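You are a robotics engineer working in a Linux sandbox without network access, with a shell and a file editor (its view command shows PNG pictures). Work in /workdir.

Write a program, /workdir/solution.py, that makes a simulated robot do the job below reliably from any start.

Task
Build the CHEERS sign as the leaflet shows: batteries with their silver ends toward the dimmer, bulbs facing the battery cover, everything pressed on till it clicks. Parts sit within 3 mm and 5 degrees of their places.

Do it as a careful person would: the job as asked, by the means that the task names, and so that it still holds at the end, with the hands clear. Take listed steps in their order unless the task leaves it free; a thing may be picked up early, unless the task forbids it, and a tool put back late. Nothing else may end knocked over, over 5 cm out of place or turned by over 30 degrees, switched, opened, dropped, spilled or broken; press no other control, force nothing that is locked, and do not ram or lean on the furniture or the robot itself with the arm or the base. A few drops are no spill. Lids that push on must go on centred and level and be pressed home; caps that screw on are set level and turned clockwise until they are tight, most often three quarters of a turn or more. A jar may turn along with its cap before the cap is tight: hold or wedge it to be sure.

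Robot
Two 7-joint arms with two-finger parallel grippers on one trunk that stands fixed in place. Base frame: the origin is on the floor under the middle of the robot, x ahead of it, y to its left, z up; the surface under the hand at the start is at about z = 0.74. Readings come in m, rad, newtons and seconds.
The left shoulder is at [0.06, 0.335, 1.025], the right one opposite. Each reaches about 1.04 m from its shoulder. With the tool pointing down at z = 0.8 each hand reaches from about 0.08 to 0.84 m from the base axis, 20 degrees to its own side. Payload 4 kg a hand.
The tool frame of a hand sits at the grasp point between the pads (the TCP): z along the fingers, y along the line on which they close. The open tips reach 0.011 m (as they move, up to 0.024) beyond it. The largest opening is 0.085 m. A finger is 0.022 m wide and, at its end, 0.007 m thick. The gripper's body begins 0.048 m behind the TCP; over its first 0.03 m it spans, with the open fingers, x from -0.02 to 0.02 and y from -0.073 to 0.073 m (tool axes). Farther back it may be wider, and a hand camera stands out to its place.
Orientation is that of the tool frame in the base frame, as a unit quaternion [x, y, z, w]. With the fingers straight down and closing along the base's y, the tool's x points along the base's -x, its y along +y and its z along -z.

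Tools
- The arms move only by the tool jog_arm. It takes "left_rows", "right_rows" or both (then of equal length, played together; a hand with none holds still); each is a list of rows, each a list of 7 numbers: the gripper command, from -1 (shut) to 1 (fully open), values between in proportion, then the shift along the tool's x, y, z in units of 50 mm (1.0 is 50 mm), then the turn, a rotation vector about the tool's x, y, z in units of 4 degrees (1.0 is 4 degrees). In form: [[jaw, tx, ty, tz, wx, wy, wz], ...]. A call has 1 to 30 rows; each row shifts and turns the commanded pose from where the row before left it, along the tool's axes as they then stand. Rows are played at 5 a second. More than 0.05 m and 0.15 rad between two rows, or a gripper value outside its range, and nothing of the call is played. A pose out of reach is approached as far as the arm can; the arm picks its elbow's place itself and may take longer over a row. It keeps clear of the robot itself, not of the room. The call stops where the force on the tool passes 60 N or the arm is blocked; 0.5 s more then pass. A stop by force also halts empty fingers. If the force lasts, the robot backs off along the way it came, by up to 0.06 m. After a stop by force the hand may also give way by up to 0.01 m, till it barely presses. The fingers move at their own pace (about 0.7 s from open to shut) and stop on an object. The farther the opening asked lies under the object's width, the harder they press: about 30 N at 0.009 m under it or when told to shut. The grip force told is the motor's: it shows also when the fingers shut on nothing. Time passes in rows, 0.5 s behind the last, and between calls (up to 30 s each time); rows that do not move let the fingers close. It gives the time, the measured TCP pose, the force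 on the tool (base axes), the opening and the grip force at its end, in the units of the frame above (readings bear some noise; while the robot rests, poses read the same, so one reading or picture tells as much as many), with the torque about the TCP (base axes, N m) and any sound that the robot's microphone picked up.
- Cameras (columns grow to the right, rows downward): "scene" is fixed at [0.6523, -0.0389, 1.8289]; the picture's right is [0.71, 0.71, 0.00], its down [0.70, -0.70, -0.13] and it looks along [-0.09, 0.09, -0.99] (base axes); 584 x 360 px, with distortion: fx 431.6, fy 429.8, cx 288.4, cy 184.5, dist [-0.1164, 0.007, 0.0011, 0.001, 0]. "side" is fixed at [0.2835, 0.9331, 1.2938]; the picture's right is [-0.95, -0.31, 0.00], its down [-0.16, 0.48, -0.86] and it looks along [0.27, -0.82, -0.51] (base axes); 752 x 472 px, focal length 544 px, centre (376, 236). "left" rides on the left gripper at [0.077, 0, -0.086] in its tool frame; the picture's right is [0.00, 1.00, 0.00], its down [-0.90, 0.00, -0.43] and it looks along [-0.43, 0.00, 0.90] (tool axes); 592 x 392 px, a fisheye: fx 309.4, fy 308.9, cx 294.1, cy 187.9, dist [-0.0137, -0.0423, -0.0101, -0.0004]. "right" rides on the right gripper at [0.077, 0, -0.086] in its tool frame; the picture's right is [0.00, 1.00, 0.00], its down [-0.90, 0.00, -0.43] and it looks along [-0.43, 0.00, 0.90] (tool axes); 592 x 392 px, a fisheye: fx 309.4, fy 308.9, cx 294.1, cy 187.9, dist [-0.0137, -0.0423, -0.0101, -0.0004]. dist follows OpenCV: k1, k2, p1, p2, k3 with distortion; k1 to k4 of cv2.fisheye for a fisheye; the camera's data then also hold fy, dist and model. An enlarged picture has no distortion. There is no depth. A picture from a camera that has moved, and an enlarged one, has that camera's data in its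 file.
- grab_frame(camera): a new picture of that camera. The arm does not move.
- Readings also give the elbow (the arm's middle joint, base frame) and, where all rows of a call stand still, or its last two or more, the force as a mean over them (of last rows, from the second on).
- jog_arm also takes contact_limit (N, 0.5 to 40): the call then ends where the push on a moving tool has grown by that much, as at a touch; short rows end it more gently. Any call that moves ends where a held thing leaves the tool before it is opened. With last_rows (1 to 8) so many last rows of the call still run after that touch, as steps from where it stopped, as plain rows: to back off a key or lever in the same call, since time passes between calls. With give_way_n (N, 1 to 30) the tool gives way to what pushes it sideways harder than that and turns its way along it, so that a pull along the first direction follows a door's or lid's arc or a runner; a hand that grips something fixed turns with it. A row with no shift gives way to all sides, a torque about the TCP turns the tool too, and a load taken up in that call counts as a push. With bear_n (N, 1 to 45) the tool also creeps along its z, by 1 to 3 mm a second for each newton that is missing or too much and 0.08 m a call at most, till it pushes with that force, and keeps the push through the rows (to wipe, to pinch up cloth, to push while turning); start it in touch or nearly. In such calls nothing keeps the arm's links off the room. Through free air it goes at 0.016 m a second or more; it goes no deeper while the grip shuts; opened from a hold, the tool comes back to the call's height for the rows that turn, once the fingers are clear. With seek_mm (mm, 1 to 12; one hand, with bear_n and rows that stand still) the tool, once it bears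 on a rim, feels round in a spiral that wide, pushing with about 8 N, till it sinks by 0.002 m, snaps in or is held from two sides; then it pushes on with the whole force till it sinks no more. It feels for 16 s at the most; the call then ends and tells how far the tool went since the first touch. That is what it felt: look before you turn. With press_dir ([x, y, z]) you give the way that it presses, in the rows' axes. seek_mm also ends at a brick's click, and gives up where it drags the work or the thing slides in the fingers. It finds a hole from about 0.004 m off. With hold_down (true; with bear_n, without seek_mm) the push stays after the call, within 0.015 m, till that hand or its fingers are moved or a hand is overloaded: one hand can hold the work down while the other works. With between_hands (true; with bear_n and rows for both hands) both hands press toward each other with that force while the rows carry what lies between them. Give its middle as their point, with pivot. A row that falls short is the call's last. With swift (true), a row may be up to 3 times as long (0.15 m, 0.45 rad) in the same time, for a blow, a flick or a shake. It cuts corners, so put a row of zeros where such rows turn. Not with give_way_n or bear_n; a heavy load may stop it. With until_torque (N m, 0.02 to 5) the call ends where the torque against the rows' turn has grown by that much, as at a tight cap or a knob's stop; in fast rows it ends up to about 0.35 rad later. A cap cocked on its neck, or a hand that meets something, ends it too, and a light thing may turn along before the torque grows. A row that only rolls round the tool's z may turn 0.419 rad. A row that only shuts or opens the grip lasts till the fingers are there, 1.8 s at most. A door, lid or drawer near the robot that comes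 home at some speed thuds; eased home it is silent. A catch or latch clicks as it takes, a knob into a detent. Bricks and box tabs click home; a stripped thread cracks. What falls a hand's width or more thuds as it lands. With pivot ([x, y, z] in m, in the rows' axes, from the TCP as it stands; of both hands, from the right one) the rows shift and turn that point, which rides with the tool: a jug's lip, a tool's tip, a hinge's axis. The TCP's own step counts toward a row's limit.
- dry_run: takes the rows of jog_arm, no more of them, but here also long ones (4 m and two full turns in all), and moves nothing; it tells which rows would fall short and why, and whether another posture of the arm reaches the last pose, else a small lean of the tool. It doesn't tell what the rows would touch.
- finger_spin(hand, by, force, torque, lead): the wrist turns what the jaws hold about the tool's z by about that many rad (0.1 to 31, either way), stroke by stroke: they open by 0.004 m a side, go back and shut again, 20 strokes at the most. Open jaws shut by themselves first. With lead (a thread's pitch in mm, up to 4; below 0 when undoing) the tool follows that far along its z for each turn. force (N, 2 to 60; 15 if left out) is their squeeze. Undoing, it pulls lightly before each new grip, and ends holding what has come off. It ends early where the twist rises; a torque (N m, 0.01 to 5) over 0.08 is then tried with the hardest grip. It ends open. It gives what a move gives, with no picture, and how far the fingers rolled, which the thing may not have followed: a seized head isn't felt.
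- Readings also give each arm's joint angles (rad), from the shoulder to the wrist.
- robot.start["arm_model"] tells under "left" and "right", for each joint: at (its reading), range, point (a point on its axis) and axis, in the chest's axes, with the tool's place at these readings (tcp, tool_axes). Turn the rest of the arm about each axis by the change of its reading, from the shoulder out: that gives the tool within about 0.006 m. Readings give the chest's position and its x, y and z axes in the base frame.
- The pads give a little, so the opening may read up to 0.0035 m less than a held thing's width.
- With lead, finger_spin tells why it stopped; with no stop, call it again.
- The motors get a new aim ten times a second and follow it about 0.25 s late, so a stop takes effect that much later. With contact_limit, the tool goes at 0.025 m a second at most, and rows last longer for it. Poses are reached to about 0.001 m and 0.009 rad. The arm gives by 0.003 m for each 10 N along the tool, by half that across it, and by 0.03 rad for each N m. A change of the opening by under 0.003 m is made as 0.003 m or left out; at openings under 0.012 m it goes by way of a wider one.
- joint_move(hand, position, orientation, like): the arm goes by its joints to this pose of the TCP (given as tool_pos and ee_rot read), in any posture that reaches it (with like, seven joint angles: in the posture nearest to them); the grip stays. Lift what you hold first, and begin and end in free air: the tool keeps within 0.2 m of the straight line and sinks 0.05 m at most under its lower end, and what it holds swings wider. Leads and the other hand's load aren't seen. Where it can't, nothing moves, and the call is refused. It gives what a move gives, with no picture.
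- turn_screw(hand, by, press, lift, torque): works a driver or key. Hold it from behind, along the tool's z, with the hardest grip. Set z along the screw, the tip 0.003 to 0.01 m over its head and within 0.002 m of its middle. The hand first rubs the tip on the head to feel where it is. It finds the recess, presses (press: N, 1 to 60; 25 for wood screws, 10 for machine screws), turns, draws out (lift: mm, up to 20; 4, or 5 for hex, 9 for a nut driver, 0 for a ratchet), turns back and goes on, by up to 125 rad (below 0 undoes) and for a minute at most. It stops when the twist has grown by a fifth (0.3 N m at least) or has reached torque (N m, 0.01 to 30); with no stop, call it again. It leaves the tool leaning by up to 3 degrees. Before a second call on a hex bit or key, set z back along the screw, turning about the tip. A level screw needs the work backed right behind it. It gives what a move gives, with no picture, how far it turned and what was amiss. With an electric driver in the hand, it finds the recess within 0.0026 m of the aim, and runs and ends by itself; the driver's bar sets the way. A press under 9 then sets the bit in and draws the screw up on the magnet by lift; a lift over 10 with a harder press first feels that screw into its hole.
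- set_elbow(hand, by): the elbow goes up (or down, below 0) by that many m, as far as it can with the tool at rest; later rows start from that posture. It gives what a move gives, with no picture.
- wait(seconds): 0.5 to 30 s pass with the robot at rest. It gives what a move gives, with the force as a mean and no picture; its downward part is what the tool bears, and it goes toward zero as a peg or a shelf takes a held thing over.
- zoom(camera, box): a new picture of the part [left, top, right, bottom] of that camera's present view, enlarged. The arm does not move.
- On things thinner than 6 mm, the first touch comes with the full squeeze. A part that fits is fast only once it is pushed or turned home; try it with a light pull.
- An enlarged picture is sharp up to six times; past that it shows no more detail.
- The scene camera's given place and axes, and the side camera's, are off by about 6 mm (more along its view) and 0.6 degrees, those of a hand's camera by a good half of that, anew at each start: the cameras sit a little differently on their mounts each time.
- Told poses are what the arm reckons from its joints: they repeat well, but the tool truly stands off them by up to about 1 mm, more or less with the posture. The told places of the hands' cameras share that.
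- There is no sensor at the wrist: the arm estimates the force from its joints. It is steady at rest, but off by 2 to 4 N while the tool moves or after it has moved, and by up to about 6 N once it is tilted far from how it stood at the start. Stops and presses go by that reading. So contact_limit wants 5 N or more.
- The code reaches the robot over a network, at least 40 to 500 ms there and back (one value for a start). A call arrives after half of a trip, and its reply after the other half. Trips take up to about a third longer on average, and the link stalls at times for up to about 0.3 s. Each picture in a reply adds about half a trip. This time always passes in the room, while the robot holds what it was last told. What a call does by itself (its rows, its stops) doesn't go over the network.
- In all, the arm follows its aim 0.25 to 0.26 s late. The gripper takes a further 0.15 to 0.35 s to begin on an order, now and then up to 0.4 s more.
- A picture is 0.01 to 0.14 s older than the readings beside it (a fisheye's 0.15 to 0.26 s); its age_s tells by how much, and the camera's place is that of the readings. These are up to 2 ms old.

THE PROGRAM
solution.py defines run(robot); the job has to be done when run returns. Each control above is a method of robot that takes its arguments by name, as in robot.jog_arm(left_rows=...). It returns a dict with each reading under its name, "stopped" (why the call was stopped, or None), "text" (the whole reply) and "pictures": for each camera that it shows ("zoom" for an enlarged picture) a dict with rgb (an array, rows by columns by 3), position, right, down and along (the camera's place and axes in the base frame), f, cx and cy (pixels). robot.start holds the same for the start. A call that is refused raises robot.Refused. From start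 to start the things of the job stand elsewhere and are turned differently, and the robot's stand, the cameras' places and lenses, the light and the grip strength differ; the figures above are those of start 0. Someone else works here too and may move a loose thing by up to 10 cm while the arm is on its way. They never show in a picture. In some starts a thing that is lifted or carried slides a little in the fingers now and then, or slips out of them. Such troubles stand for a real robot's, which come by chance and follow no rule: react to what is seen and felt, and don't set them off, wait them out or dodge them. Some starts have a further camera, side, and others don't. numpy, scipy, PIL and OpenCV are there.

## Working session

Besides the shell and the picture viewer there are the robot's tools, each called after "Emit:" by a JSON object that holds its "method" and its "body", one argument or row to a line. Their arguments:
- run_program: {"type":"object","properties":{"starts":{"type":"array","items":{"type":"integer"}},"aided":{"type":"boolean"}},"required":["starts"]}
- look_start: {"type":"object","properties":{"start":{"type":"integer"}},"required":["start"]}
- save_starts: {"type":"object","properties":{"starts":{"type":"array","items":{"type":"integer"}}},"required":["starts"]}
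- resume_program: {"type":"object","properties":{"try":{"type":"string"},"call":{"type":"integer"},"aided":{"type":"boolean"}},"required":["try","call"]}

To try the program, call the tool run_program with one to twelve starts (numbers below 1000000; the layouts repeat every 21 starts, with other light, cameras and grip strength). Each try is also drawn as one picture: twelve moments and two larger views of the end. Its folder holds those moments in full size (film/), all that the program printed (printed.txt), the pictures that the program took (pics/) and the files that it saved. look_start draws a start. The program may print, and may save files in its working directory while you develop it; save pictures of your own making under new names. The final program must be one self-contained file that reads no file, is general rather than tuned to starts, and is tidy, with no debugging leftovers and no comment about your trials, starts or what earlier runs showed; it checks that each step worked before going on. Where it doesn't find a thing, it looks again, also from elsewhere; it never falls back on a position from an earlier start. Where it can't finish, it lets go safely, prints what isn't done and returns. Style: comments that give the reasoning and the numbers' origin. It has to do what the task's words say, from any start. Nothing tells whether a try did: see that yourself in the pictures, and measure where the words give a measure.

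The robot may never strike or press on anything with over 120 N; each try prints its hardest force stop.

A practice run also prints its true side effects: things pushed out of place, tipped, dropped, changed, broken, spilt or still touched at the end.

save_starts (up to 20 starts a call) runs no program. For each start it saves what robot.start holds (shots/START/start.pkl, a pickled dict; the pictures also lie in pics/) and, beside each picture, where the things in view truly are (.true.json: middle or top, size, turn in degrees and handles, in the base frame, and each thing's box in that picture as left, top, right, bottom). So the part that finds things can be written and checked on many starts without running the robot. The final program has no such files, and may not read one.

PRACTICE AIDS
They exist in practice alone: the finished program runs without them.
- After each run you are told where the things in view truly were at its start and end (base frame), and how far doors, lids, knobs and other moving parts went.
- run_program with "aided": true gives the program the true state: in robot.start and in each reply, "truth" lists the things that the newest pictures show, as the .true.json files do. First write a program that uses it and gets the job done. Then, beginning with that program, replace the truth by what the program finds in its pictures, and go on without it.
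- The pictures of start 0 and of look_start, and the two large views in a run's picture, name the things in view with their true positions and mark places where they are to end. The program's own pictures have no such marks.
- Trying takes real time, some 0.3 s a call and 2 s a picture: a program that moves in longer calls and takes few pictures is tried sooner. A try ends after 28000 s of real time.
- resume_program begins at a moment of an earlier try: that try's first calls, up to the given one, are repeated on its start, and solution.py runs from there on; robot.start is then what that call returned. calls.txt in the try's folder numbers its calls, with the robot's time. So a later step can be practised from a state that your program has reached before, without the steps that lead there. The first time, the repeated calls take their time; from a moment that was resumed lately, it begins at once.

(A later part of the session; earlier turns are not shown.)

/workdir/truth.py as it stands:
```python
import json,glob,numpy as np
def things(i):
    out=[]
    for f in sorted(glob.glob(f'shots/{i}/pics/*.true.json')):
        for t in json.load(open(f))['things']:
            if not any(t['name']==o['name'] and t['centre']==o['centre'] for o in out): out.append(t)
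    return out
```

```bash
cd /workdir && cat t3.py && cat src/p7_job.py
```

```text
from dev import *
import truth
ORDER=[("battery",shift(x,y,37)@turn('y',90)) for x,y in HOLDERS]+[("cover",shift(*HOLDERS[1],26)),("knob",shift(*DIMMER,26))]+[(k,shift(*s,26)) for k,s in zip(["shamrock",*"CHEERS","shamrock"],SOCKETS)]
class R: pass
def sim(i,verbose=False,jit=0):
    r=R(); r.start=pickle.load(open(f'shots/{i}/start.pkl','rb'))
    arms=[Arm(r,'left'),Arm(r,'right')]; tb=Table(k for k,_ in STEPS); tb.things=[tthing(t) for t in truth.things(i)]
    for t in tb.things:
        if t.kind in FIGURES: t.pose=raised(t.pose,740-carry(t.pose,CORNERS[t.kind])[:,2].min())
    tb.base=next((t for t in tb.things if t.kind=='base'),None)
    if tb.base is None:
        tb.base=Thing('base',shift(605,150,740)@turn('z',-90)); tb.things+=[tb.base,Thing('rest',shift(715,150,740)@turn('z',-90))]
    if jit:
        rng=np.random.default_rng(jit+i)
        for t in tb.loose():
            for _ in range(20):
                a=rng.uniform(0,6.28); P=shift(*(t.middle+rng.uniform(0,100)*np.array([np.cos(a),np.sin(a),0])))@turn('z',rng.uniform(-40,40))@shift(*-t.middle)@t.pose
                if Relief([o for o in tb.things if o is not t],1).clearance(P,thing_skin(t.kind))>-3 and rng.random()<.3 and P[0,3]<tb.base.pose[0,3]+230: t.pose=P; break
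    pl=Planner(arms,tb)
    for a in arms: a.joints=pl.PARKED
    out=[];t0=time.time();tmax=0;trav=0;nl=0
    for kind,seat in ORDER:
        s=kind[:3]+':'
        for n in range(6):
            t1=time.time(); m=pl.plan(kind,tb.base.pose@seat); tmax=max(tmax,time.time()-t1)
            if m is None: s+='FAIL'; break
            g=m.grasp; a=g.arm; o=pl.other(a)
            try:
                w=[o.joints]+pl.way(o,pl.PARKED,gripper_skin(85,0),pl.airspace()); o.joints=pl.PARKED; trav+=abs(np.diff(w,axis=0)).max(1).sum()
                w=[a.joints]+pl.way(a,g.joints,g.skin,pl.airspace()); a.joints=g.joints; trav+=abs(np.diff(w,axis=0)).max(1).sum(); nl+=len(w)-1
                w=[a.joints]+pl.way(a,m.joints,g.laden_skin,pl.airspace(g.thing)); a.joints=m.joints; trav+=abs(np.diff(w,axis=0)).max(1).sum(); nl+=len(w)-1
            except Setback:
                s+='NOWAY'; print('noway',kind,a.side,'o',o.joints,'a',a.joints,'pick',g.joints,'put',m.joints,'\n',o.chain(o.joints)[1][0][[3,6,9]].round().tolist(),a.chain(a.joints)[1][0][[3,6,9]].round().tolist(),tb.base.pose[:2,3])
                return
            lean=np.degrees(np.arcsin(abs(g.tool[2,1])))
            s+=('' if g.thing.kind==kind else '('+g.thing.kind+')')+a.side[0].upper()+str(PINCHES[g.thing.kind].index(g.pinch))+('/%d'%round(lean) if lean>3 else '')+{7:'',5:'t',3.5:'T',2.5:'TT'}.get((g.opening-g.pinch.width)/2,'')
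            if verbose: print(kind,a.side,g.pinch,'slant',round(slant(g.tool)),round(slant(m.target@inv(g.grip))),g.thing.middle,Thing(g.thing.kind,m.target).middle,g.joints,m.joints)
            g.thing.pose=m.target
            if m.final: g.thing.seat=seat; break
        out.append(s)
    print(i,' '.join(out),'| %.0fs max %.1f trav %.0f legs %d'%(time.time()-t0,tmax,trav/.33,nl),flush=True)
if __name__=='__main__':
    for i in eval(sys.argv[1]): sim(i,len(sys.argv)>2 and sys.argv[2]=='v',int(sys.argv[3]) if len(sys.argv)>3 else 0)
# ------------------------------------------------------------------------------------------
# The job.
# ------------------------------------------------------------------------------------------

# The leaflet's steps in their order: each part with its seat in the base's frame. A battery's
# z, its silver end, points along the base's x to the dimmer; the figures' -y faces the cover.
STEPS = [*[("battery", shift(*holder, BASE_TOP + 11) @ turn("y", 90)) for holder in HOLDERS],
         ("cover", shift(*HOLDERS[1], BASE_TOP)),
         ("knob", shift(*DIMMER, BASE_TOP)),
         *[(kind, shift(*socket, BASE_TOP))
           for kind, socket in zip(["shamrock", *"CHEERS", "shamrock"], SOCKETS)]]


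class Job:
    ZOOM = [134, 10, 454, 330]   # the fisheye's middle: 70 degrees wide, the fingers at the bottom
    TOUCH = 6                    # N; the force reading wanders by 2 to 4 N in a move
    # How high above its seat a part that is out of line comes to rest: on the holder's dividers,
    # on the holder itself, on the shaft, or on the pins. Then the greatest height from which it is
    # pressed: a battery or the cover that is pushed on one end would only swing in the fingers, and
    # so would a knob that has slid down in them.
    HEIGHTS = {"battery": (15, 12), "cover": (19, 16), "knob": (11, 12), **dict.fromkeys(FIGURES, (10, 18))}

    def __init__(self, robot):
        self.robot = robot
        self.arms = [Arm(robot, side) for side in ("left", "right")]
        self.table = Table(kind for kind, _ in STEPS)
        self.planner = Planner(self.arms, self.table)
        self.held = None      # the grasp, while a thing is in a hand
        self.looks = 0        # since the base was last seen whole
        self.unfound = set()  # kinds that have been looked for in vain
        # What is worth another try. The last two are how a freak picture can upset the numerics.
        self.setbacks = Setback, robot.Refused, np.linalg.LinAlgError, cv2.error

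    # ---- Getting about ---------------------------------------------------------------------

    def outline(self, arm):
        """The points of a hand and its load, and the relief that they have to stay above."""
        if self.held and self.held.arm is arm:
            return self.held.laden_skin, self.planner.airspace(self.held.thing)
        return gripper_skin(round(arm.opening), 0), self.planner.airspace()

    def go(self, arm, joints):
        if abs(arm.joints - joints).max() > 0.02:
            self.rise(arm)
            for stop in self.planner.way(arm, joints, *self.outline(arm)):
                reply = arm.swing(stop)
                self.check_hold()
                if reply["stopped"]:
                    raise Setback(reply["stopped"])

    def travel(self, arm, joints):
        """One arm works at a time; the other is parked first."""
        other = self.planner.other(arm)
        if abs(other.joints - Planner.PARKED).max() > 0.2:
            self.go(other, Planner.PARKED)
        self.go(arm, joints)

    def rise(self, arm, at_least=0.0):
        """Straight up, till the hand is above everything near it."""
        points, airspace = self.outline(arm)
        height = max(at_least, 20 - airspace.clearance(arm.pose, points))
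        if height > 3:
            arm.jog(raised(arm.pose, min(height, 130)), 12)

    def lower(self, arm, goal, expected=0):
        """Sideways to above a pose, then slowly down till it is reached or something is touched,
        as is expected below the given height. Returns how far above the pose the tool stopped."""
        height = arm.pose[2, 3] - goal[2, 3]
        arm.jog(raised(goal, height), 10)
        for _ in range(6):
            # A long descent strays by up to 1.5, so it is aimed again shortly before the end.
            stop = 25 if height > 40 else 0
            reply = arm.jog(raised(goal, stop), 2.5, contact_limit=self.TOUCH)
            before, height = height, arm.pose[2, 3] - goal[2, 3]
            # A stray force reading also stops the tool, but doesn't keep it from going on.
            if (height < expected or before - height < 4) if reply["stopped"] else not stop:
                break
        self.check_hold()
        return height

    # ---- Looking ---------------------------------------------------------------------------

    def picture(self, arm):
        """An empty hand is first opened wide if there is room, so that its fingers hide less."""
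        if arm.opening < 85 and not self.held:
            if self.planner.airspace().clearance(arm.pose, gripper_skin(85, 0)) > 0:
                arm.set_opening(85)
        arm.note(self.robot.wait(seconds=0.5))   # a picture is up to 0.26 s older than its pose
        self.check_hold()
        picture = self.robot.zoom(camera=arm.side, box=self.ZOOM)["pictures"]["zoom"]
        return View(picture, arm.pose, arm.mount, arm.solids(False) + self.planner.other(arm).solids(True))

    def look(self, arm):
        """Take a picture, and bring the base, the load and the loose things up to date by it."""
        view = self.picture(arm)
        # Glare can also hide the base, so a view doesn't count against one that has just found it.
        self.looks += 1
        if not self.table.follow_base(view) and self.looks > 3:
            self.rise(arm)
            self.locate_base(arm)
            raise Setback("the base did not look as expected, and has been located anew")
        if self.held and self.held.thing.kind != "knob":   # which is too pale to be made out there
            self.measure_grip(view)
        self.table.update(view)
        return view

    def visit(self, arm, point, distance, yaw=0, look_ahead=0):
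        """Go to where a point is seen, if there is such a place. yaw counts from the wrist's
        easiest position, in which the camera is on the far side of the hand."""
        bearing = heading(np.subtract(point, arm.shoulder))
        joints = self.planner.viewpoint(arm, point, distance, bearing + 180 + yaw, look_ahead)
        if joints is not None:
            self.travel(arm, joints)
        return joints is not None

    def locate_base(self, arm):
        """Find the base from high above: where it last was, or about the space before the robot."""
        known = [self.table.base.middle[:2]] if self.table.base else []
        for x, y in known + [(580, 150), (580, 0), (580, 300), (480, 150), (680, 150), (580, -150)]:
            if self.visit(arm, (x, y, TABLE_Z), 480, look_ahead=-5):
                view = self.picture(arm)
                if self.table.find_base(view):
                    self.looks = 0
                    return view
        raise Setback("the base is not to be seen")

    def calibrate(self, arm):
        """A hand's camera sits some 4 mm and 0.4 degrees off its told pose. Views of the base
        from opposite sides, slants and distances tell that error from the base's own place."""
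        views, base = [self.locate_base(arm)], self.table.base
        point = base.middle + (0, np.clip(arm.shoulder[1] - base.middle[1], -130, 130), 0)
        for yaw, look_ahead in ((-75, 25), (0, -15), (75, 25)):
            if self.visit(arm, point, 210, yaw, look_ahead):
                views.append(self.picture(arm))
        before = base.pose, arm.mount.pose
        adjust(views, self.table.things, [Freedom(base, shift(*base.middle), (10, 10, 0, 0, 0, 3)),
                                          Freedom(arm.mount, arm.mount.pose, (4, 4, 6, 0.4, 0.4, 0.4))],
               (12, 8, 5, 3, 1.5, 1))
        if min(view.judge(base, self.table.things)[1] for view in views) < Table.LIKELY:
            base.pose, arm.mount.pose = before
            raise Setback("the views of the base don't agree")

    def find_leaflet(self):
        """It is of interest only as the one tall thing near the parts."""
        arm, base = self.arms[0], self.table.base
        for behind, distance, look_ahead in ((190, 430, -35), (240, 480, -45), (130, 380, -25)):
            views = [self.picture(arm) for side in (-50, 50, 150, 250)
                     if self.visit(arm, base.middle + (behind, side, 0), distance, 0, look_ahead)]
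            if leaflet := sighted_leaflet(views, base):
                return self.table.things.append(leaflet)
        print("No leaflet is to be seen behind the base.")

    def survey(self, round_):
        """Where to look, from how far and with what yaw, to see all of the table. Each further
        round does it from nearer and from other sides."""
        spots = [(140, 0), (140, 340), (-130, 340), (-130, 0), (-130, -340), (140, -340)]
        if round_:
            spots = [(x * (-1) ** row, 440 - 220 * row) for row in range(5) for x in (190, 0, -190)]
        return [(self.table.base.middle + (x, y, 0), 320 if round_ else 400, (0, 60, -60)[round_ % 3])
                for x, y in spots]

    def nearer_first(self, point):
        return sorted(self.arms, key=lambda arm: norm(point - arm.shoulder))

    def inspect(self, point, distance, yaw=0):
        for arm in self.nearer_first(point):
            if self.visit(arm, point, distance, yaw, look_ahead=-10 if point[0] > 620 else 5):
                return self.look(arm)
        return None

    def identify(self, thing):
        """Look squarely at a figure's face, or down on a battery, to learn which way round it is."""
        standing = thing.kind in FIGURES and abs(thing.pose[2, 1]) < 0.5
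        for arm, yaw in itertools.product(self.nearer_first(thing.middle), (0, 180, 30, 210)):
            yaw += heading(thing.pose[:3, 1]) - heading(thing.middle - arm.shoulder)
            if self.visit(arm, thing.middle, 220, yaw, look_ahead=55 * standing):
                self.look(arm)
            if thing.sided or thing not in self.table.things:
                return
        raise Setback(f"it can't be seen which way round the {thing.kind} is")

    def examine(self, kind, place):
        """Look at a place from three sides, to make out a part that may lie there in any pose."""
        for arm in self.nearer_first(place):
            views = [self.look(arm) for yaw, look_ahead in ((-70, 22), (70, 22), (0, -8))
                     if self.visit(arm, place, 230, yaw, look_ahead)]
            if len(views) > 1:
                return self.table.reconstruct(views, kind, place)

    def search(self, kind, rounds, done):
        """Look for a part till done() holds: round where it was last seen, then everywhere. After
        each stage, whatever has its colour and was not made out is examined."""
        stages = [self.survey(round_) for round_ in range(rounds)]
        if kind in self.table.last_seen:
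            point = np.r_[self.table.last_seen.pop(kind)[:2], TABLE_Z]
            stages[:0] = [[(point, 330, 0)], [(point, 380, 80)]]
        for stage in stages:
            self.table.puzzles = []
            for sight in stage:
                self.inspect(*sight)
                if done():
                    return True
            places = [thing.middle for thing in self.table.loose(kind) if thing.match < Table.SURE]
            places += [place for colour, place in self.table.puzzles if colour == COLOURS[kind]]
            for _ in range(3):
                if places:
                    self.examine(kind, places[0])
                    places = [place for place in places if norm(place - places[0]) > 60]
                    if done():
                        return True
        return False

    def take_stock(self):
        """A part whose place isn't known could be knocked over, or have another put on top of it."""
        for kind in self.table.lacking():
            if kind in self.table.lacking() and kind not in self.unfound:
                if not self.search(kind, 2, lambda: kind not in self.table.lacking()):
                    self.unfound.add(kind)
        self.unfound &= set(self.table.lacking())

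    # ---- Holding ---------------------------------------------------------------------------

    def check_hold(self):
        """The fingers close further once a thing has slipped out."""
        grasp = self.held
        if grasp:
            grasp.thing.pose = grasp.arm.pose @ grasp.grip
            if grasp.arm.width < grasp.pinch.width - 8 and not grasp.arm.clicked:
                self.table.forget(grasp.thing)
                self.held = self.table.carried = None
                grasp.arm.set_opening(85)
                raise Setback(f"the {grasp.thing.kind} has slipped out of the fingers")

    def measure_grip(self, view):
        """The pads fix a thing across them, but it can slide down between them. One picture tells
        such a slide badly, so it is believed only where it fits much better."""
        grasp, things = self.held, self.table.things
        thing, tool = grasp.thing, grasp.arm.pose
        if view.judge(thing, things)[0] < 0.2:   # hidden by its neighbour, whose edges would mislead
            return
        before, fall, fits = thing.pose, tool[:3, :3] @ (tool[2, :3] * (-1, 0, -1)), []
        for slide in (0, 4, 8, 13, 19, 26, 33, 40):
            thing.pose = shift(*slide * fall) @ before
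            frame = shift(*thing.middle - tool[:3, 3]) @ tool
            miss = adjust([view], things, [Freedom(thing, frame, (3, 1, min(slide, 1), 0.3, 0.3, 0.3))],
                          (5, 3, 1.5, 1))
            fits.append((miss * (1.3 if slide else 1), slide, thing.pose))
            if miss < 0.5:
                break
        _, slide, thing.pose = min(fits, key=lambda fit: fit[0])
        grasp.grip = inv(tool) @ thing.pose
        # In a long slide a thing may also swing, which the camera can't see from where it is.
        if slide > 10 or view.judge(thing, things)[1] < Table.LIKELY:
            grasp.trusted = False

    def take(self, grasp):
        arm, thing = grasp.arm, grasp.thing
        place, planned = thing.middle, thing.pose
        arm.set_opening(min(arm.opening, grasp.opening))   # the way there may be too narrow for more
        self.travel(arm, grasp.joints)
        view = self.look(arm)
        # It may have been moved, or have been taken for something else from afar.
        thing = min(self.table.loose(thing.kind), key=lambda it: norm(it.middle - place), default=None)
        if thing is None or norm(thing.middle - place) > 12:
            raise Setback(f"the {grasp.thing.kind} is not where it was")
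        if not thing.examined and min(thing.match, view.judge(thing, self.table.things)[1]) < 0.75:
            thing.match = min(thing.match, 0.75)
            return self.examine(thing.kind, thing.middle)
        grasp.thing = thing
        self.planner.refresh(grasp, planned)
        arm.set_opening(grasp.opening)
        thing.examined = False
        if self.lower(arm, grasp.tool) > 2:
            raise Setback(f"the fingers met something on their way to the {thing.kind}")
        grasp.grip = shift(*(inv(arm.pose) @ grasp.tool)[:3, 3] * (1, 0, 1)) @ grasp.grip
        arm.set_opening(0)
        if abs(arm.width - grasp.pinch.width) > 4.5:
            arm.set_opening(grasp.opening)
            raise Setback(f"the fingers did not close on the {thing.kind} as they should")
        # From here on a touch ends each descent, so the tips may come right down to the table.
        self.held, self.table.carried, grasp.skim, arm.clicked = grasp, thing, -2.5, False
        thing.match, thing.askew = 1, False
        self.rise(arm, Planner.HOVER)
        self.check_hold()

    def let_go(self):
        grasp, arm = self.held, self.held.arm
        grasp.thing.pose = arm.pose @ grasp.grip
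        arm.set_opening(grasp.opening)
        self.held = self.table.carried = None
        self.rise(arm, Planner.HOVER)

    def set_down(self, move):
        grasp, arm = move.grasp, move.grasp.arm
        self.travel(arm, move.joints)
        self.look(arm)
        others, airspace, _ = self.planner.surroundings(grasp.thing, 1)
        if not (self.planner.placings(grasp, [move.target], others, airspace, False)
                and others.clearance(move.target, thing_skin(grasp.thing.kind)) > -5):
            raise Setback("the spot is taken, or the part has slid too far in the fingers")
        # An early touch is either something on that spot or, if it comes again, the table itself
        # under a part that hangs lower than is thought.
        if self.lower(arm, raised(move.target @ inv(grasp.grip), -4), 6) > 9 and grasp.trusted:
            grasp.trusted = False
            raise Setback(f"the {grasp.thing.kind} met something above the table")
        self.let_go()
        grasp.thing.pose = move.target

    def unload(self):
        """Put the load on any free spot, or else gently on whatever is under it."""
        grasp = self.held
        if move := self.planner.onward(grasp, None):
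            return self.set_down(move)
        self.check_hold()
        self.lower(grasp.arm, raised(grasp.arm.pose, TABLE_Z - grasp.thing.bottom))
        self.let_go()

    def fit(self, move, seat):
        """Line the held part up with its seat by pictures that show both, and press it home."""
        grasp, arm, base = move.grasp, move.grasp.arm, self.table.base
        thing, (rim, pressable) = grasp.thing, self.HEIGHTS[grasp.thing.kind]
        seat = min((seat @ twin for twin in twins(thing.kind)),
                   key=lambda pose: norm(untwist(inv(base.pose @ pose) @ move.target)[3:]))

        def aim():
            self.look(arm)
            if not grasp.can_fit(base.pose @ seat):
                raise Setback(f"the {thing.kind} has slid too far in the fingers")
            return base.pose @ seat @ inv(grasp.grip)

        self.travel(arm, move.joints)
        self.lower(arm, raised(aim(), rim + 8))
        for attempt in range(3):
            goal, on_shaft = aim(), False
            if self.lower(arm, goal, rim + 2) < pressable:
                # A light push lets the chamfers guide it. Feeling round is only for a part that stays
                # on the rim: one that is in already would drag the base along.
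                arm.press(10)
                height = arm.pose[2, 3] - goal[2, 3]
                if height > rim - 3:
                    arm.press(25, seek_mm=3 + attempt)
                arm.press(25 + 5 * attempt)
                on_shaft = thing.kind == "knob" and height < 4 and not attempt
            if arm.clicked or on_shaft:
                self.let_go()
                if not arm.clicked:
                    self.push_knob(arm, seat)
                return self.table.fix(thing, seat)
            self.check_hold()
            above = raised(arm.pose, max(goal[2, 3] + rim + 8 - arm.pose[2, 3], 5))
            for _ in range(2):   # the first move after a press falls short by what the arm gave
                arm.jog(above, 5)
        grasp.trusted, thing.sided = False, 0   # so that it is put down, looked at and grasped anew
        raise Setback(f"the {thing.kind} does not click home")

    def push_knob(self, arm, seat):
        """The knob's catch takes about the force at which it slides between the pads. If it has
        done that, shut fingertips push on its top, with their lower edge near its middle."""
        self.table.follow_base(self.picture(arm))
        arm.set_opening(0)
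        top = carry(self.table.base.pose @ seat, np.array([0, 0, BOUNDS["knob"][2, 1]]))
        edge = carry(arm.pose, np.array([np.copysign(8, -arm.pose[2, 0]), 0, fingertip(0)]))
        if 1.5 < self.lower(arm, raised(shift(*(top - edge)[0]) @ arm.pose, -4), 12) < 12:
            arm.press(25)
        self.rise(arm, Planner.HOVER)
        if not arm.clicked:
            raise Setback("the knob does not click home")

    def confirm(self, thing, arm):
        """A click tells that a part is fast; a picture has to show that it is so in its own place."""
        for yaw in (None, 0, 70, -70):
            view = self.look(arm) if yaw is None else self.inspect(thing.middle, 240, yaw)
            if view:
                middle = thing.middle
                adjust([view], self.table.things, [sliding(thing, 2, 2)], (5, 3, 1.5, 1))
                there = view.judge(thing, self.table.things)[1] > 0.5 and norm(thing.middle - middle) < 3
                self.table.carry_fitted()
                if there:
                    return
        raise Setback(f"the {thing.kind} has clicked, but is not seen in its place")

    # ---- The steps -------------------------------------------------------------------------

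    def persist(self, action, tries):
        """Repeat an action, drawing back after each setback, till it goes through."""
        for left in reversed(range(tries)):
            try:
                return action()
            except self.setbacks as setback:
                print(f"Setback: {setback}")
                if not left:
                    raise
                for arm in self.arms:
                    self.rise(arm)

    def build(self, kind, seat):
        """Bring one part to its seat, by as many moves as that takes."""
        planner = self.planner
        planner.spoilt_tools, planner.spoilt_spots = [], []

        def advance():
            for _ in range(12):
                if not self.held:
                    self.take_stock()
                goal = self.table.base.pose @ seat
                if self.held:
                    move = planner.onward(self.held, goal if self.held.thing.kind == kind else None)
                    if move is None:
                        self.unload()
                    elif move.final:
                        with self.noting(planner.spoilt_tools, move.target @ inv(move.grasp.grip)):
                            self.fit(move, seat)
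                        return move.grasp
                    else:
                        with self.noting(planner.spoilt_spots, move.target[:2, 3]):
                            self.set_down(move)
                elif (move := planner.plan(kind, goal)) is None:
                    if planner.spoilt_tools:   # a grasp that has failed before is better than none
                        planner.spoilt_tools.clear()
                    elif not self.search(kind, 4, lambda: planner.plan(kind, goal)):
                        raise Impasse(f"no {kind} is to be seen where it can be taken")
                elif move.final and not move.grasp.thing.sided:
                    self.identify(move.grasp.thing)
                else:
                    with self.noting(planner.spoilt_tools, move.grasp.tool):
                        self.take(move.grasp)
            raise Setback(f"the {kind} comes no nearer to its place")

        grasp = self.persist(advance, 14)
        self.persist(lambda: self.confirm(grasp.thing, grasp.arm), 3)

    @contextmanager
    def noting(self, spoilt, item):
        """Put an item on a list if there is a setback."""
        try:
            yield
        except self.setbacks:
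            spoilt.append(item)
            raise

    def prepare(self):
        for arm in reversed(self.arms):
            self.persist(lambda: self.calibrate(arm), 3)
        self.persist(self.find_leaflet, 3)
        for sight in self.survey(0):
            self.persist(lambda: self.inspect(*sight), 3)

    def clear_away(self):
        """Leave nothing in the fingers, and take both hands away."""
        if self.held:
            self.unload()
        for arm in self.arms:
            self.go(arm, Planner.PARKED)


def run(robot):
    job, to_do = Job(robot), list(STEPS)
    try:
        job.prepare()
        while to_do:
            job.build(*to_do[0])
            to_do.pop(0)
    except Exception as reason:   # whatever it is, the hands must not be left in the work
        print(f"Giving up ({reason}). Not done: " + ", ".join(kind for kind, _ in to_do))
    with suppress(*job.setbacks):
        job.persist(job.clear_away, 3)
```

```bash
cd /workdir && export OMP_NUM_THREADS=1 && (timeout 560 python t3.py "range(0,20)" x 5 > o_j5.txt 2>&1 & timeout 560 python t3.py "range(0,20)" x 105 > o_j105.txt 2>&1; wait); cat o_j5.txt o_j105.txt | cut -c1-220
```

```text
0 bat:L0 bat:R0 bat:L0 cov:L0 kno:L0 sha:R1L0 C:L1L0 H:L1L1L0 E:L1L0 E:R1L0 R:L1L0 S:L1R0 sha:R1L0 | 5s max 0.3 trav 261 legs 79
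1 bat:L0 bat:R1/6R0 bat:L4tL0 cov:L0/6 kno:L0 sha:R1L0 C:L1L0 H:L1L0 E:L1L0 E:R1L0 R:L1tL1R0 S:L1R0 sha:R1R1L0 | 9s max 0.9 trav 305 legs 87
2 bat:L0 bat:L0 bat:L2L0 cov:L1L0 kno:L0 sha:R1L0 C:R1L1L0 H:L1L0 E:L1L0 E:R1L1L0 R:L1L1L0 S:L1/6tL1R0 sha:R1L0 | 8s max 0.5 trav 328 legs 98
3 bat:L0 bat:L0 bat:R0 cov:L0 kno:R0t sha:R1L0 C:R1L1L0 H:L1L0 E:L1L0 E:R1L1R0 R:L1L1R0 S:L1R0 sha:R1R1L0 | 7s max 1.0 trav 351 legs 77
4 bat:L0 bat:L0 bat:L0 cov:L0/6 kno:L0 sha:R1L0 C:L1L0 H:L1L0 E:L1L0 E:R1R1L0 R:L1L0 S:L1L1R0 sha:R1R1L0 | 6s max 0.8 trav 312 legs 88
5 bat:L0 bat:L0 bat:L4L0 cov:R0L0 kno:L0 sha:R1L0 C:R1L1L0 H:L1L1L0 E:R1L1L0 E:L1tL1L0 R:L1/6tL1R0 S:L1L1R0 sha:R1R0 | 8s max 0.5 trav 330 legs 101
6 bat:L0 bat:R0 bat:R4TTR0 cov:L0 kno:R0 sha:R1L0 C:R1L0 H:L1L1L0 E:L1L0 E:L1/11tL1L0 R:L1L0 S:L1L1R0 sha:L1L1R0 | 12s max 4.9 trav 313 legs 85
7 bat:L0 bat:L0 bat:R0 cov:R0/6 kno:R0 sha:L1L0 C:R1L1L0 H:L1L0 E:R1L0 E:L1L1R0 R:L1L0 S:L1L1R0 sha:L1R0 | 6s max 0.4 trav 303 legs 84
8 bat:L0 bat:L0 bat:L0 cov:L0 kno:L0 sha:R1L0 C:R1L0 H:L1L1L0 E:L1L0 E:R1L1L0 R:L1L1L0 S:L1L1L0 sha:L1L1R0 | 7s max 0.6 trav 270 legs 83
9 bat:L0 bat:L2L0 bat:L7tL0 cov:L0 kno:L0 sha:R1L0 C:L2tL1L0 H:L1L0 E:L1L0 E:L1L1L0 R:L1L0 S:L1L0 sha:R1R1L0 | 9s max 1.8 trav 260 legs 102
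10 bat:L0 bat:R0 bat:L2L0 cov:L0/6L0 kno:R0 sha:R1L0 C:R1L1L0 H:L1L1L0 E:R1L1L0 E:L1L1L0 R:L1L0 S:L1L1R0 sha:L1R0 | 7s max 0.5 trav 336 legs 89
11 bat:L0 bat:L0 bat:R0 cov:L0 kno:L0 sha:R1L0 C:R1L0 H:L1L1L0 E:R1L0 E:L1L0 R:L1L0 S:L1L1L0 sha:L2tR0 | 9s max 1.3 trav 277 legs 75
12 bat:L0 bat:L0 bat:R0 cov:L0/6 kno:R0 sha:L1L0 C:R1L1L0 H:L1L1L0 E:R1L1L0 E:L1L1L0 R:L1L1R0 S:L1R0 sha:R1R0 | 7s max 0.6 trav 307 legs 88
13 bat:L0 bat:R3L0 bat:L0T cov:L0 kno:R0 sha:R1L0 C:R1L0 H:L1L0 E:R1L1L0 E:L1L1L0 R:L1L1R0 S:L1L0 sha:L1R1L0 | 9s max 1.5 trav 292 legs 86
14 bat:L0 bat:L4L0 bat:L6tL0 cov:L0 kno:L0 sha:R1L0 C:L1L0 H:L1L0 E:L1L0 E:L1L1L0 R:L1L1L0 S:L1L0 sha:L1R0 | 8s max 1.4 trav 287 legs 96
15 bat:L0 bat:R0 bat:L0 cov:L0 kno:R0 sha:R1L1L0 C:R2tL0 H:L1L1L0 E:L1L0 E:R1L0 R:L1L1R0 S:L1L1R0 sha:R1R1L0 | 8s max 0.8 trav 323 legs 80
16 bat:L0 bat:L0 bat:L1tL0 cov:L0/6 kno:L0 sha:R1L0 C:R1L0 H:L1L1L0 E:R1L0 E:L1R1L0 R:L1L1L0 S:L1L1R0 sha:R1L0 | 8s max 1.1 trav 308 legs 82
17 bat:L0 bat:L0/6 bat:L0/6t cov:L0 kno:L0 sha:L1L1L0 C:R1L0 H:L1/6TL1L1L0 E:L1L0 E:L1L0 R:L1L1L0 S:L1L0 sha:R1R1L0 | 9s max 1.0 trav 279 legs 95
18 bat:L0 bat:R0 bat:R0 cov:L1tL0 kno:R0 sha:R1L0 C:R1L0 H:L1tL1L0 E:L1L0 E:R1L0 R:L1R0 S:L1R0 sha:R1R0 | 6s max 1.0 trav 290 legs 83
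19 bat:L0 bat:L0 bat:L0TTL0 cov:L0/6 kno:R0 sha:R1L0 C:R1L0 H:L1L1L0 E:L1L0 E:R1R1L0 R:L1L0 S:L1L1R0 sha:R1R0 | 8s max 2.2 trav 299 legs 85
0 bat:L0 bat:L0 bat:L7tR0 cov:L0 kno:L0 sha:R1L0 C:R1L0 H:L1L1L0 E:L1L0 E:R1L0 R:L1L1R0 S:L1L1R0 sha:R1R1L0 | 10s max 2.8 trav 317 legs 80
1 bat:L0 bat:L0 bat:R0/6 cov:L0 kno:L0 sha:R1L0 C:R1L1L0 H:L1L0 E:R1L0 E:L1L1R0 R:L1R0 S:L1R0 sha:R1R1L0 | 7s max 0.8 trav 311 legs 79
2 bat:L0 bat:L0 bat:L0 cov:L0 kno:L0 sha:R1L0 C:L1L0 H:L1L0 E:R1L0 E:L1L0 R:L1L1L0 S:L1L1R0 sha:R1L0 | 6s max 0.4 trav 283 legs 89
3 bat:L0 bat:R0/6 bat:R1R0 cov:L0 kno:R0 sha:R1L0 C:R1L1L0 H:L1L1L0 E:L1R0 E:L1L1R0 R:L1L1R0 S:L1L1R0 sha:R1L0 | 8s max 0.5 trav 338 legs 84
4 bat:L0 bat:L0 bat:L0T cov:L0/6 kno:L0 sha:R1L0 C:R1L0 H:L1L0 E:L1L1L0 E:R1tR1L0 R:L1L0 S:L1R0 sha:R1R1L0 | 8s max 1.2 trav 296 legs 81
5 bat:L0 bat:L0 bat:L0 cov:R3L0 kno:L0 sha:R1L0 C:R1L1L0 H:L1L1L0 E:L1/6L1L0 E:R1R1L0 R:L1L0 S:L1L1R0 sha:R1R0 | 7s max 0.4 trav 320 legs 92
6 bat:L0 bat:R4R0 bat:R0 cov:L0/6 kno:R0 sha:R1L0 C:R1L0 H:L1L1L0 E:R1L1L0 E:L1L1L0 R:L1L1L0 S:L1L1R0 sha:L1L1R0 | 8s max 0.6 trav 325 legs 79
7 bat:L0 bat:R0 bat:L0L0 cov:R0L0 kno:R0 sha:L1L0 C:R1L1L0 H:L1L0 E:L1L1L0 E:L1R1L0 R:L1L0 S:L1L1R0 sha:R1R1R0 | 8s max 0.4 trav 329 legs 98
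8 bat:L0 bat:L0 bat:L0 cov:L0 kno:L0 sha:R1L0 C:R1L0 H:L1L0 E:L1L0 E:R1R1L0 R:L1L1L0 S:L1L1L0 sha:R1R1L0 | 8s max 1.3 trav 275 legs 82
9 bat:L0 bat:L0 bat:L6tL0 cov:L0 kno:R0 sha:R1L0 C:R1L0 H:L1L0 E:L1L0 E:R1L0 R:L1L1L0 S:L1L0 sha:R1L1R0 | 7s max 1.1 trav 284 legs 79
10 bat:L3L0 bat:R0 bat:L2L0 cov:R0L0 kno:R0 sha:R1L0 C:R1L1L0 H:L1L0 E:R1L0 E:L1L0 R:L1R0 S:L1L1R0 sha:R1L0 | 7s max 0.5 trav 316 legs 87
11 bat:L0 bat:L0 bat:R0L0 cov:L0 kno:L0 sha:R1L0 C:R1L0 H:L1L0 E:L1L0 E:R1L0 R:L1L1L0 S:L2tL1L0 sha:L2tR0 | 9s max 1.4 trav 270 legs 80
12 bat:L0 bat:R0 bat:L3L0 cov:L0/6 kno:R0 sha:L1L0 C:R1L0 H:L1L1L0 E:L1L0 E:R1R1L0 R:L1L1L0 S:L1R0 sha:L1L1R0 | 7s max 0.5 trav 323 legs 92
13 bat:R4L0 bat:L2tL0 bat:R6tL0 cov:L0 kno:R0 sha:R1L0 C:R1L0 H:L1L1L0 E:L1L0 E:L1L1L0 R:L1L1R0 S:L1L0 sha:R1L0 | 10s max 1.4 trav 327 legs 83
14 bat:L0 bat:L0/6 bat:L0 cov:L0 kno:L0 sha:R1L1L0 C:L1L0 H:L1L0 E:L1L0 E:L3L1L0 R:L1L1L0 S:L1L0 sha:R1L0 | 7s max 1.0 trav 294 legs 90
15 bat:R0 bat:L0 bat:L4tL0 cov:L0 kno:R0 sha:R1L1L0 C:R1L0 H:L1L1L0 E:L1L0 E:R1L0 R:L1R0 S:L1L1R0 sha:R1R1L0 | 8s max 0.8 trav 298 legs 83
16 bat:L0 bat:R0 bat:L6tL0 cov:L0/6 kno:L0 sha:R1L0 C:R1L0 H:L1L1L0 E:R1L0 E:L1L1L0 R:L1tL0 S:L1R1L0 sha:R1L0 | 8s max 1.0 trav 320 legs 81
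17 bat:L0 bat:L0 bat:R2TL0 cov:L0 kno:L0 sha:L1L1L0 C:R1L0 H:L1L0 E:L1L0 E:L1L0 R:L1L1L0 S:L1L0 sha:R1R1L0 | 8s max 1.5 trav 267 legs 85
18 bat:L0 bat:R0 bat:L0TTL0 cov:L0/6 kno:R0 sha:R1L0 C:R1tL0 H:L1L1L0 E:L1L0 E:R1L0 R:L1R0 S:L1R0 sha:R1R0 | 8s max 1.9 trav 293 legs 83
19 bat:L0 bat:L0 bat:R0 cov:L0 kno:R0 sha:R1L0 C:R1L0 H:L1L0 E:L1L1L0 E:R1R1L0 R:L1L0 S:L1R0 sha:R1R0 | 5s max 0.4 trav 275 legs 76
```

```bash
cd /workdir && cat src/p1_geometry.py src/p2_shapes.py
```

```text
"""Builds the CHEERS sign: three batteries, their cover, the dimmer's knob, then the eight figures.

Everything is seen through the hands' cameras, which are first calibrated on the sign's base. The
kit's shapes are fitted to the pictures, and every picture brings a model of the table up to date.

A planner picks the hand and the grasp. A figure that lies flat is first stood up on a free spot,
and a part that no hand can bring to its seat in one go is handed on by way of the table.

Each part is lined up by pictures that show it over its seat, lowered till it touches, and pressed
till it clicks. The next step begins once it has also been seen in its place. After a slip or a
miss, or when a thing has been moved, the robot looks again and plans anew.
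"""

import itertools
import re
from collections import Counter
from contextlib import contextmanager, suppress
from dataclasses import dataclass, replace
from functools import lru_cache

import cv2
import numpy as np
from scipy.spatial.transform import Rotation

# ------------------------------------------------------------------------------------------
# Poses. Lengths are in mm throughout, and a pose is a 4 x 4 matrix.
# ------------------------------------------------------------------------------------------

TABLE_Z = 740.0   # from the task; the base's height is measured again in the pictures
inv = np.linalg.inv


def shift(x=0.0, y=0.0, z=0.0):
    pose = np.eye(4)
    pose[:3, 3] = x, y, z
    return pose


def spin(axis, angle):
    """Rotation matrices about one coordinate axis, for an array of angles in rad."""
    i, j = (axis + 1) % 3, (axis + 2) % 3
    matrix = np.zeros(np.shape(angle) + (3, 3))
    matrix[..., axis, axis] = 1
    matrix[..., i, i] = matrix[..., j, j] = np.cos(angle)
    matrix[..., j, i] = np.sin(angle)
    matrix[..., i, j] = -np.sin(angle)
    return matrix


def turn(axis, degrees):
    pose = np.eye(4)
    pose[:3, :3] = spin("xyz".index(axis), np.radians(degrees))
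    return pose


def twist(step):
    """The pose for three shifts in mm and a rotation vector in degrees."""
    pose = shift(*step[:3])
    pose[:3, :3] = Rotation.from_rotvec(step[3:], degrees=True).as_matrix()
    return pose


def untwist(pose):
    return np.r_[pose[:3, 3], Rotation.from_matrix(pose[:3, :3]).as_rotvec(degrees=True)]


def carry(pose, points):
    """Points moved by one pose, or by each of a stack of poses."""
    return points @ np.swapaxes(pose[..., :3, :3], -1, -2) + pose[..., None, :3, 3]


def raised(pose, height):
    return shift(z=height) @ pose


def norm(vectors):
    return np.linalg.norm(vectors, axis=-1)


def angle(first, second):
    """Degrees between two unit vectors."""
    return np.degrees(np.arccos(np.clip(np.dot(first, second), -1, 1)))


def slant(tool):
    """Degrees between straight down and a tool's fingers, or a camera's line of sight."""
    return angle(tool[:3, 2], (0, 0, -1))


def heading(vector):
    return np.degrees(np.arctan2(vector[1], vector[0]))


DOWN = turn("y", 180)   # fingers straight down, closing along y, camera on the -x side


# ------------------------------------------------------------------------------------------
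# The kit and the gripper. A shape is a list of convex solids (colour, corner points), listed
# from low z to high z. All sizes were measured in calibrated close-ups.
# ------------------------------------------------------------------------------------------

TABLE, YELLOW, GREEN, BLUE, BLACK, BROWN, CREAM, GREY, TAN, BRASS, UNKNOWN = range(11)


def block(xs, ys, zs):
    return np.array(list(itertools.product(xs, ys, zs)), float)


def bevelled(xs, ys, zs, bevel):
    inner = [(low + bevel, high - bevel) for low, high in (xs, ys, zs)]
    return np.vstack([block(xs, *inner[1:]), block(inner[0], ys, inner[2]), block(*inner[:2], zs)])


def arc(x, y, radius, first, last, steps):
    angles = np.radians(np.linspace(first, last, steps + 1))
    return list(zip(x + radius * np.cos(angles), y + radius * np.sin(angles)))


def prism(outline, axis, ends):
    return np.vstack([np.insert(np.array(outline, float), axis, end, axis=1) for end in ends])


def rod(axis, middle, radius, ends, steps=24):
    return prism(arc(*middle, radius, 0, 360, steps)[1:], axis, ends)


def skin(xs, ys, zs, spacing):
    """Points all over the faces of a box, for collision tests."""
    axes = [np.linspace(a, b, int(np.ceil(abs(b - a) / spacing)) + 1) for a, b in (xs, ys, zs)]
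    points = np.stack(np.meshgrid(*axes), -1).reshape(-1, 3)
    return points[((points == points.min(0)) | (points == points.max(0))).any(1)]


BODY = (-8.2, 8.2)   # a figure's front and back


def strokes(paths):
    """A letter's body: mitred strokes, 12 wide, along paths of (x, z)."""
    solids = []
    for path in map(np.array, paths):
        along = np.diff(path, axis=0) / norm(np.diff(path, axis=0))[:, None]
        across = np.vstack([along[0], along, along[-1]]) @ [[0, 1], [-1, 0]]
        mitre = across[:-1] + across[1:]
        mitre *= 12 / norm(mitre)[:, None] ** 2
        for i in range(len(path) - 1):
            quad = np.vstack([path[i:i + 2] + mitre[i:i + 2], path[i:i + 2] - mitre[i:i + 2]])
            solids.append((YELLOW, prism(quad, 1, BODY)))
    return solids


# A figure stands on its foot at z = 0 and has its bulbs on the -y face.
FOOT = [(BLACK, bevelled((-23.5, 23.5), (-11.5, 11.5), (0, 14), 0.3))]
LEAVES = ((-12, 44), (12, 44), (0, 62))
STROKES = {
    "C": [[(20, 70), *arc(-3, 57, 13, 90, 180, 3), *arc(-3, 33, 13, 180, 270, 3), (20, 20)]],
    "H": [[(-16, 14), (-16, 76)], [(16, 14), (16, 76)], [(-16, 45), (16, 45)]],
    "E": [[(20, 70), (-15, 70), (-15, 20), (20, 20)], [(-15, 45), (14, 45)]],
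    "R": [[(-16, 14), (-16, 70), *arc(2, 57, 13, 90, -90, 5), (-16, 44)], [(2, 44), (16, 22), (16, 14)]],
    "S": [[(19, 70), *arc(-3, 57.5, 12.5, 90, 270, 5), *arc(3, 32.5, 12.5, 90, -90, 5), (-19, 20)]],
}
FIGURES = {
    **{letter: strokes(paths) for letter, paths in STROKES.items()},
    "shamrock": [(GREEN, block((-4.5, 4.5), BODY, (14, 54))),
                 (GREEN, block((-7, 7), BODY, (42, 55))),
                 *[(GREEN, rod(1, leaf, 10.5, BODY, 16)) for leaf in LEAVES]],
}

# The base: x runs toward the dimmer, y from the battery holders to the figures' sockets.
BASE_TOP = 26.0
SOCKETS = [(54 * (i - 3.5), 27) for i in range(8)]
HOLDERS = [(-43 + 58 * i, -24) for i in (-1, 0, 1)]
DIMMER = (130, -24)


def base_solids():
    solids = [(BROWN, bevelled((-225, 225), (-50, 50), (0, BASE_TOP), 1.0)),
              (BRASS, rod(2, DIMMER, 20.1, (26, 26.05), 48))]
    for x, y in SOCKETS:
        solids.append((BLACK, block((x - 24.5, x + 24.5), (y - 12.5, y + 12.5), (26, 26.05))))
        solids += [(UNKNOWN, rod(2, (x + side, y), 2.3, (26, 36), 6)) for side in (-9.5, 9.5)]
    for x, y in HOLDERS:
        solids.append((BLACK, block((x - 29, x + 29), (y - 11.5, y + 11.5), (26, 30))))
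        for end in (-1, 1):
            solids.append((BLACK, block((x + 26 * end, x + 29 * end), (y - 11.5, y + 11.5), (30, 45))))
            solids += [(BLACK, block((x + 14 * end, x + 26 * end), (y + 7.5 * side, y + 11 * side),
                                     (30, 41))) for side in (-1, 1)]
    return solids + [(UNKNOWN, rod(2, DIMMER, 3, (26, 37), 12))]


# The knob is cream all over, but only its faces that look up are lighter than the table.
KNOB = rod(2, (0, 0), 11.2, (0, 17.2))
KNOB_FACES = [KNOB[:24], KNOB[24:], *[KNOB[[i, (i + 1) % 24, i + 24, (i + 1) % 24 + 24]] for i in range(24)]]

SHAPES = {
    **{name: FOOT + body for name, body in FIGURES.items()},
    "battery": [(BLUE, rod(2, (0, 0), 7, (-24.7, 11))), (GREY, rod(2, (0, 0), 7, (11, 24)))],
    "cover": [(BLACK, bevelled((-92, 92), (-15.5, 15.5), (0, 23), 0.4))],
    "knob": [(GREY, KNOB), *[(CREAM, face) for face in KNOB_FACES]],
    "base": base_solids(),
    "rest": [(TAN, block((-125, 125), (-10.5, 10.5), (0, 6)))],
    # An A3 board that leans back by 27 degrees, in strips so that a relief can follow its slope.
    "leaflet": [(UNKNOWN, carry(turn("x", -27), block((-212, 212), (-2, 6), strip)))
                for strip in itertools.pairwise([*range(0, 60, 10), *range(60, 301, 30)])],
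}
CORNERS = {kind: np.vstack([points for _, points in solids]) for kind, solids in SHAPES.items()}
BOUNDS = {kind: np.c_[points.min(0), points.max(0)] for kind, points in CORNERS.items()}
LENGTHS = {kind: np.ptp(bounds, axis=1).max() for kind, bounds in BOUNDS.items()}


def lying(kind, *turns):
    """Poses in which a thing rests on the plane z = 0, with its middle over the origin."""
    poses = [pose @ shift(*-BOUNDS[kind].mean(1)) for pose in turns]
    return [raised(pose, -carry(pose, CORNERS[kind])[:, 2].min()) for pose in poses]


# A figure lies at 92 degrees, not 90, because its foot is thicker than its body.
UPRIGHT = np.eye(4)
RESTS = {
    **{kind: lying(kind, UPRIGHT, turn("x", 92), turn("x", -92), turn("y", 91), turn("y", -91))
       for kind in FIGURES},
    "battery": lying("battery", turn("y", 90)),
    "knob": lying("knob", UPRIGHT, turn("y", 90)),
    **{kind: lying(kind, UPRIGHT) for kind in ("cover", "base", "rest")},
}
# Degrees after which a thing that is turned about its z looks, and fits, the same again.
SYMMETRY = {"knob": 15, "cover": 180, "rest": 180}
# Reversed like this, a thing looks much the same, but its silver end, hole or bulbs change sides.
REVERSALS = {"battery": shift(z=-13.7) @ turn("x", 180), "knob": shift(z=17.2) @ turn("y", 180),
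             **{kind: turn("z", 180) for kind in FIGURES}}
# Points (x, z), about 2 apart, among which a figure's bulbs are.
BULB_LINES = {letter: [point for path in paths for a, b in zip(path, path[1:])
                       for point in np.linspace(a, b, int(norm(np.subtract(b, a)) / 2), endpoint=False)]
              for letter, paths in STROKES.items()}
BULB_LINES["shamrock"] = [(x + dx, z + dz) for x, z in LEAVES for dx in (-3, 0, 3) for dz in (-3, 0, 3)]


def attitudes(kind):
    """Turns that bring any side of a thing to the top, 22.5 degrees apart."""
    round_ = kind in ("battery", "knob")
    return [turn("y", tilt) @ turn("z", roll) for tilt in np.linspace(0, 180, 9) for roll in np.linspace(
        0, 360, 1 if round_ else 1 + int(15 * np.sin(np.radians(tilt))), endpoint=False)]


def twins(kind):
    return [turn("z", yaw) for yaw in range(0, 360, SYMMETRY.get(kind, 360))]


@dataclass(eq=False)
class Thing:
    kind: str
    pose: np.ndarray
    seat: np.ndarray = None   # once it is fitted: its pose in the base's frame
    match: float = 1          # how well the last picture bore it out
    sided: float = 0          # how firmly pictures have told which way round it is
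    examined: bool = False    # as it lies now, it has been measured from several sides
    askew: bool = False       # and was found to lean on something, or to lie on top of it

    @property
    def middle(self):
        return carry(self.pose, BOUNDS[self.kind].mean(1))[0]

    @property
    def bottom(self):
        return carry(self.pose, CORNERS[self.kind])[:, 2].min()


def fingertip(opening):
    """How far the tips reach past the TCP: the fingers swing on links 59.3 long."""
    return np.sqrt(59.3 ** 2 - (opening / 2 - 5) ** 2) - 35


def finger_boxes(opening, tip):
    """Pads and their backing, as (xs, ys, zs) in the tool's frame."""
    return [((-11, 11), (side * (opening / 2 + inner), side * (opening / 2 + outer)), zs)
            for side in (-1, 1)
            for inner, outer, zs in ((0, 7.5, (tip - 38, tip)), (7.5, 13.5, (tip - 45, tip - 6)))]


def hand_boxes(opening, tip):
    """The rest of the gripper: knuckles, palm, wrist, camera, and the boxes on the wrist."""
    knuckles = [((-18, 18), (side * min(opening / 2, 22), side * (opening / 2 + 32)), (-95, tip - 42))
                for side in (-1, 1)]
    return knuckles + [((-20, 20), (-42, 42), (-95, -48)), ((-40, 40), (-40, 40), (-200, -92)),
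                       ((63, 99), (-15, 15), (-118, -82)), ((-57, -35), (-16, 16), (-124, -84)),
                       ((35, 80), (-45, 45), (-165, -140))]
```

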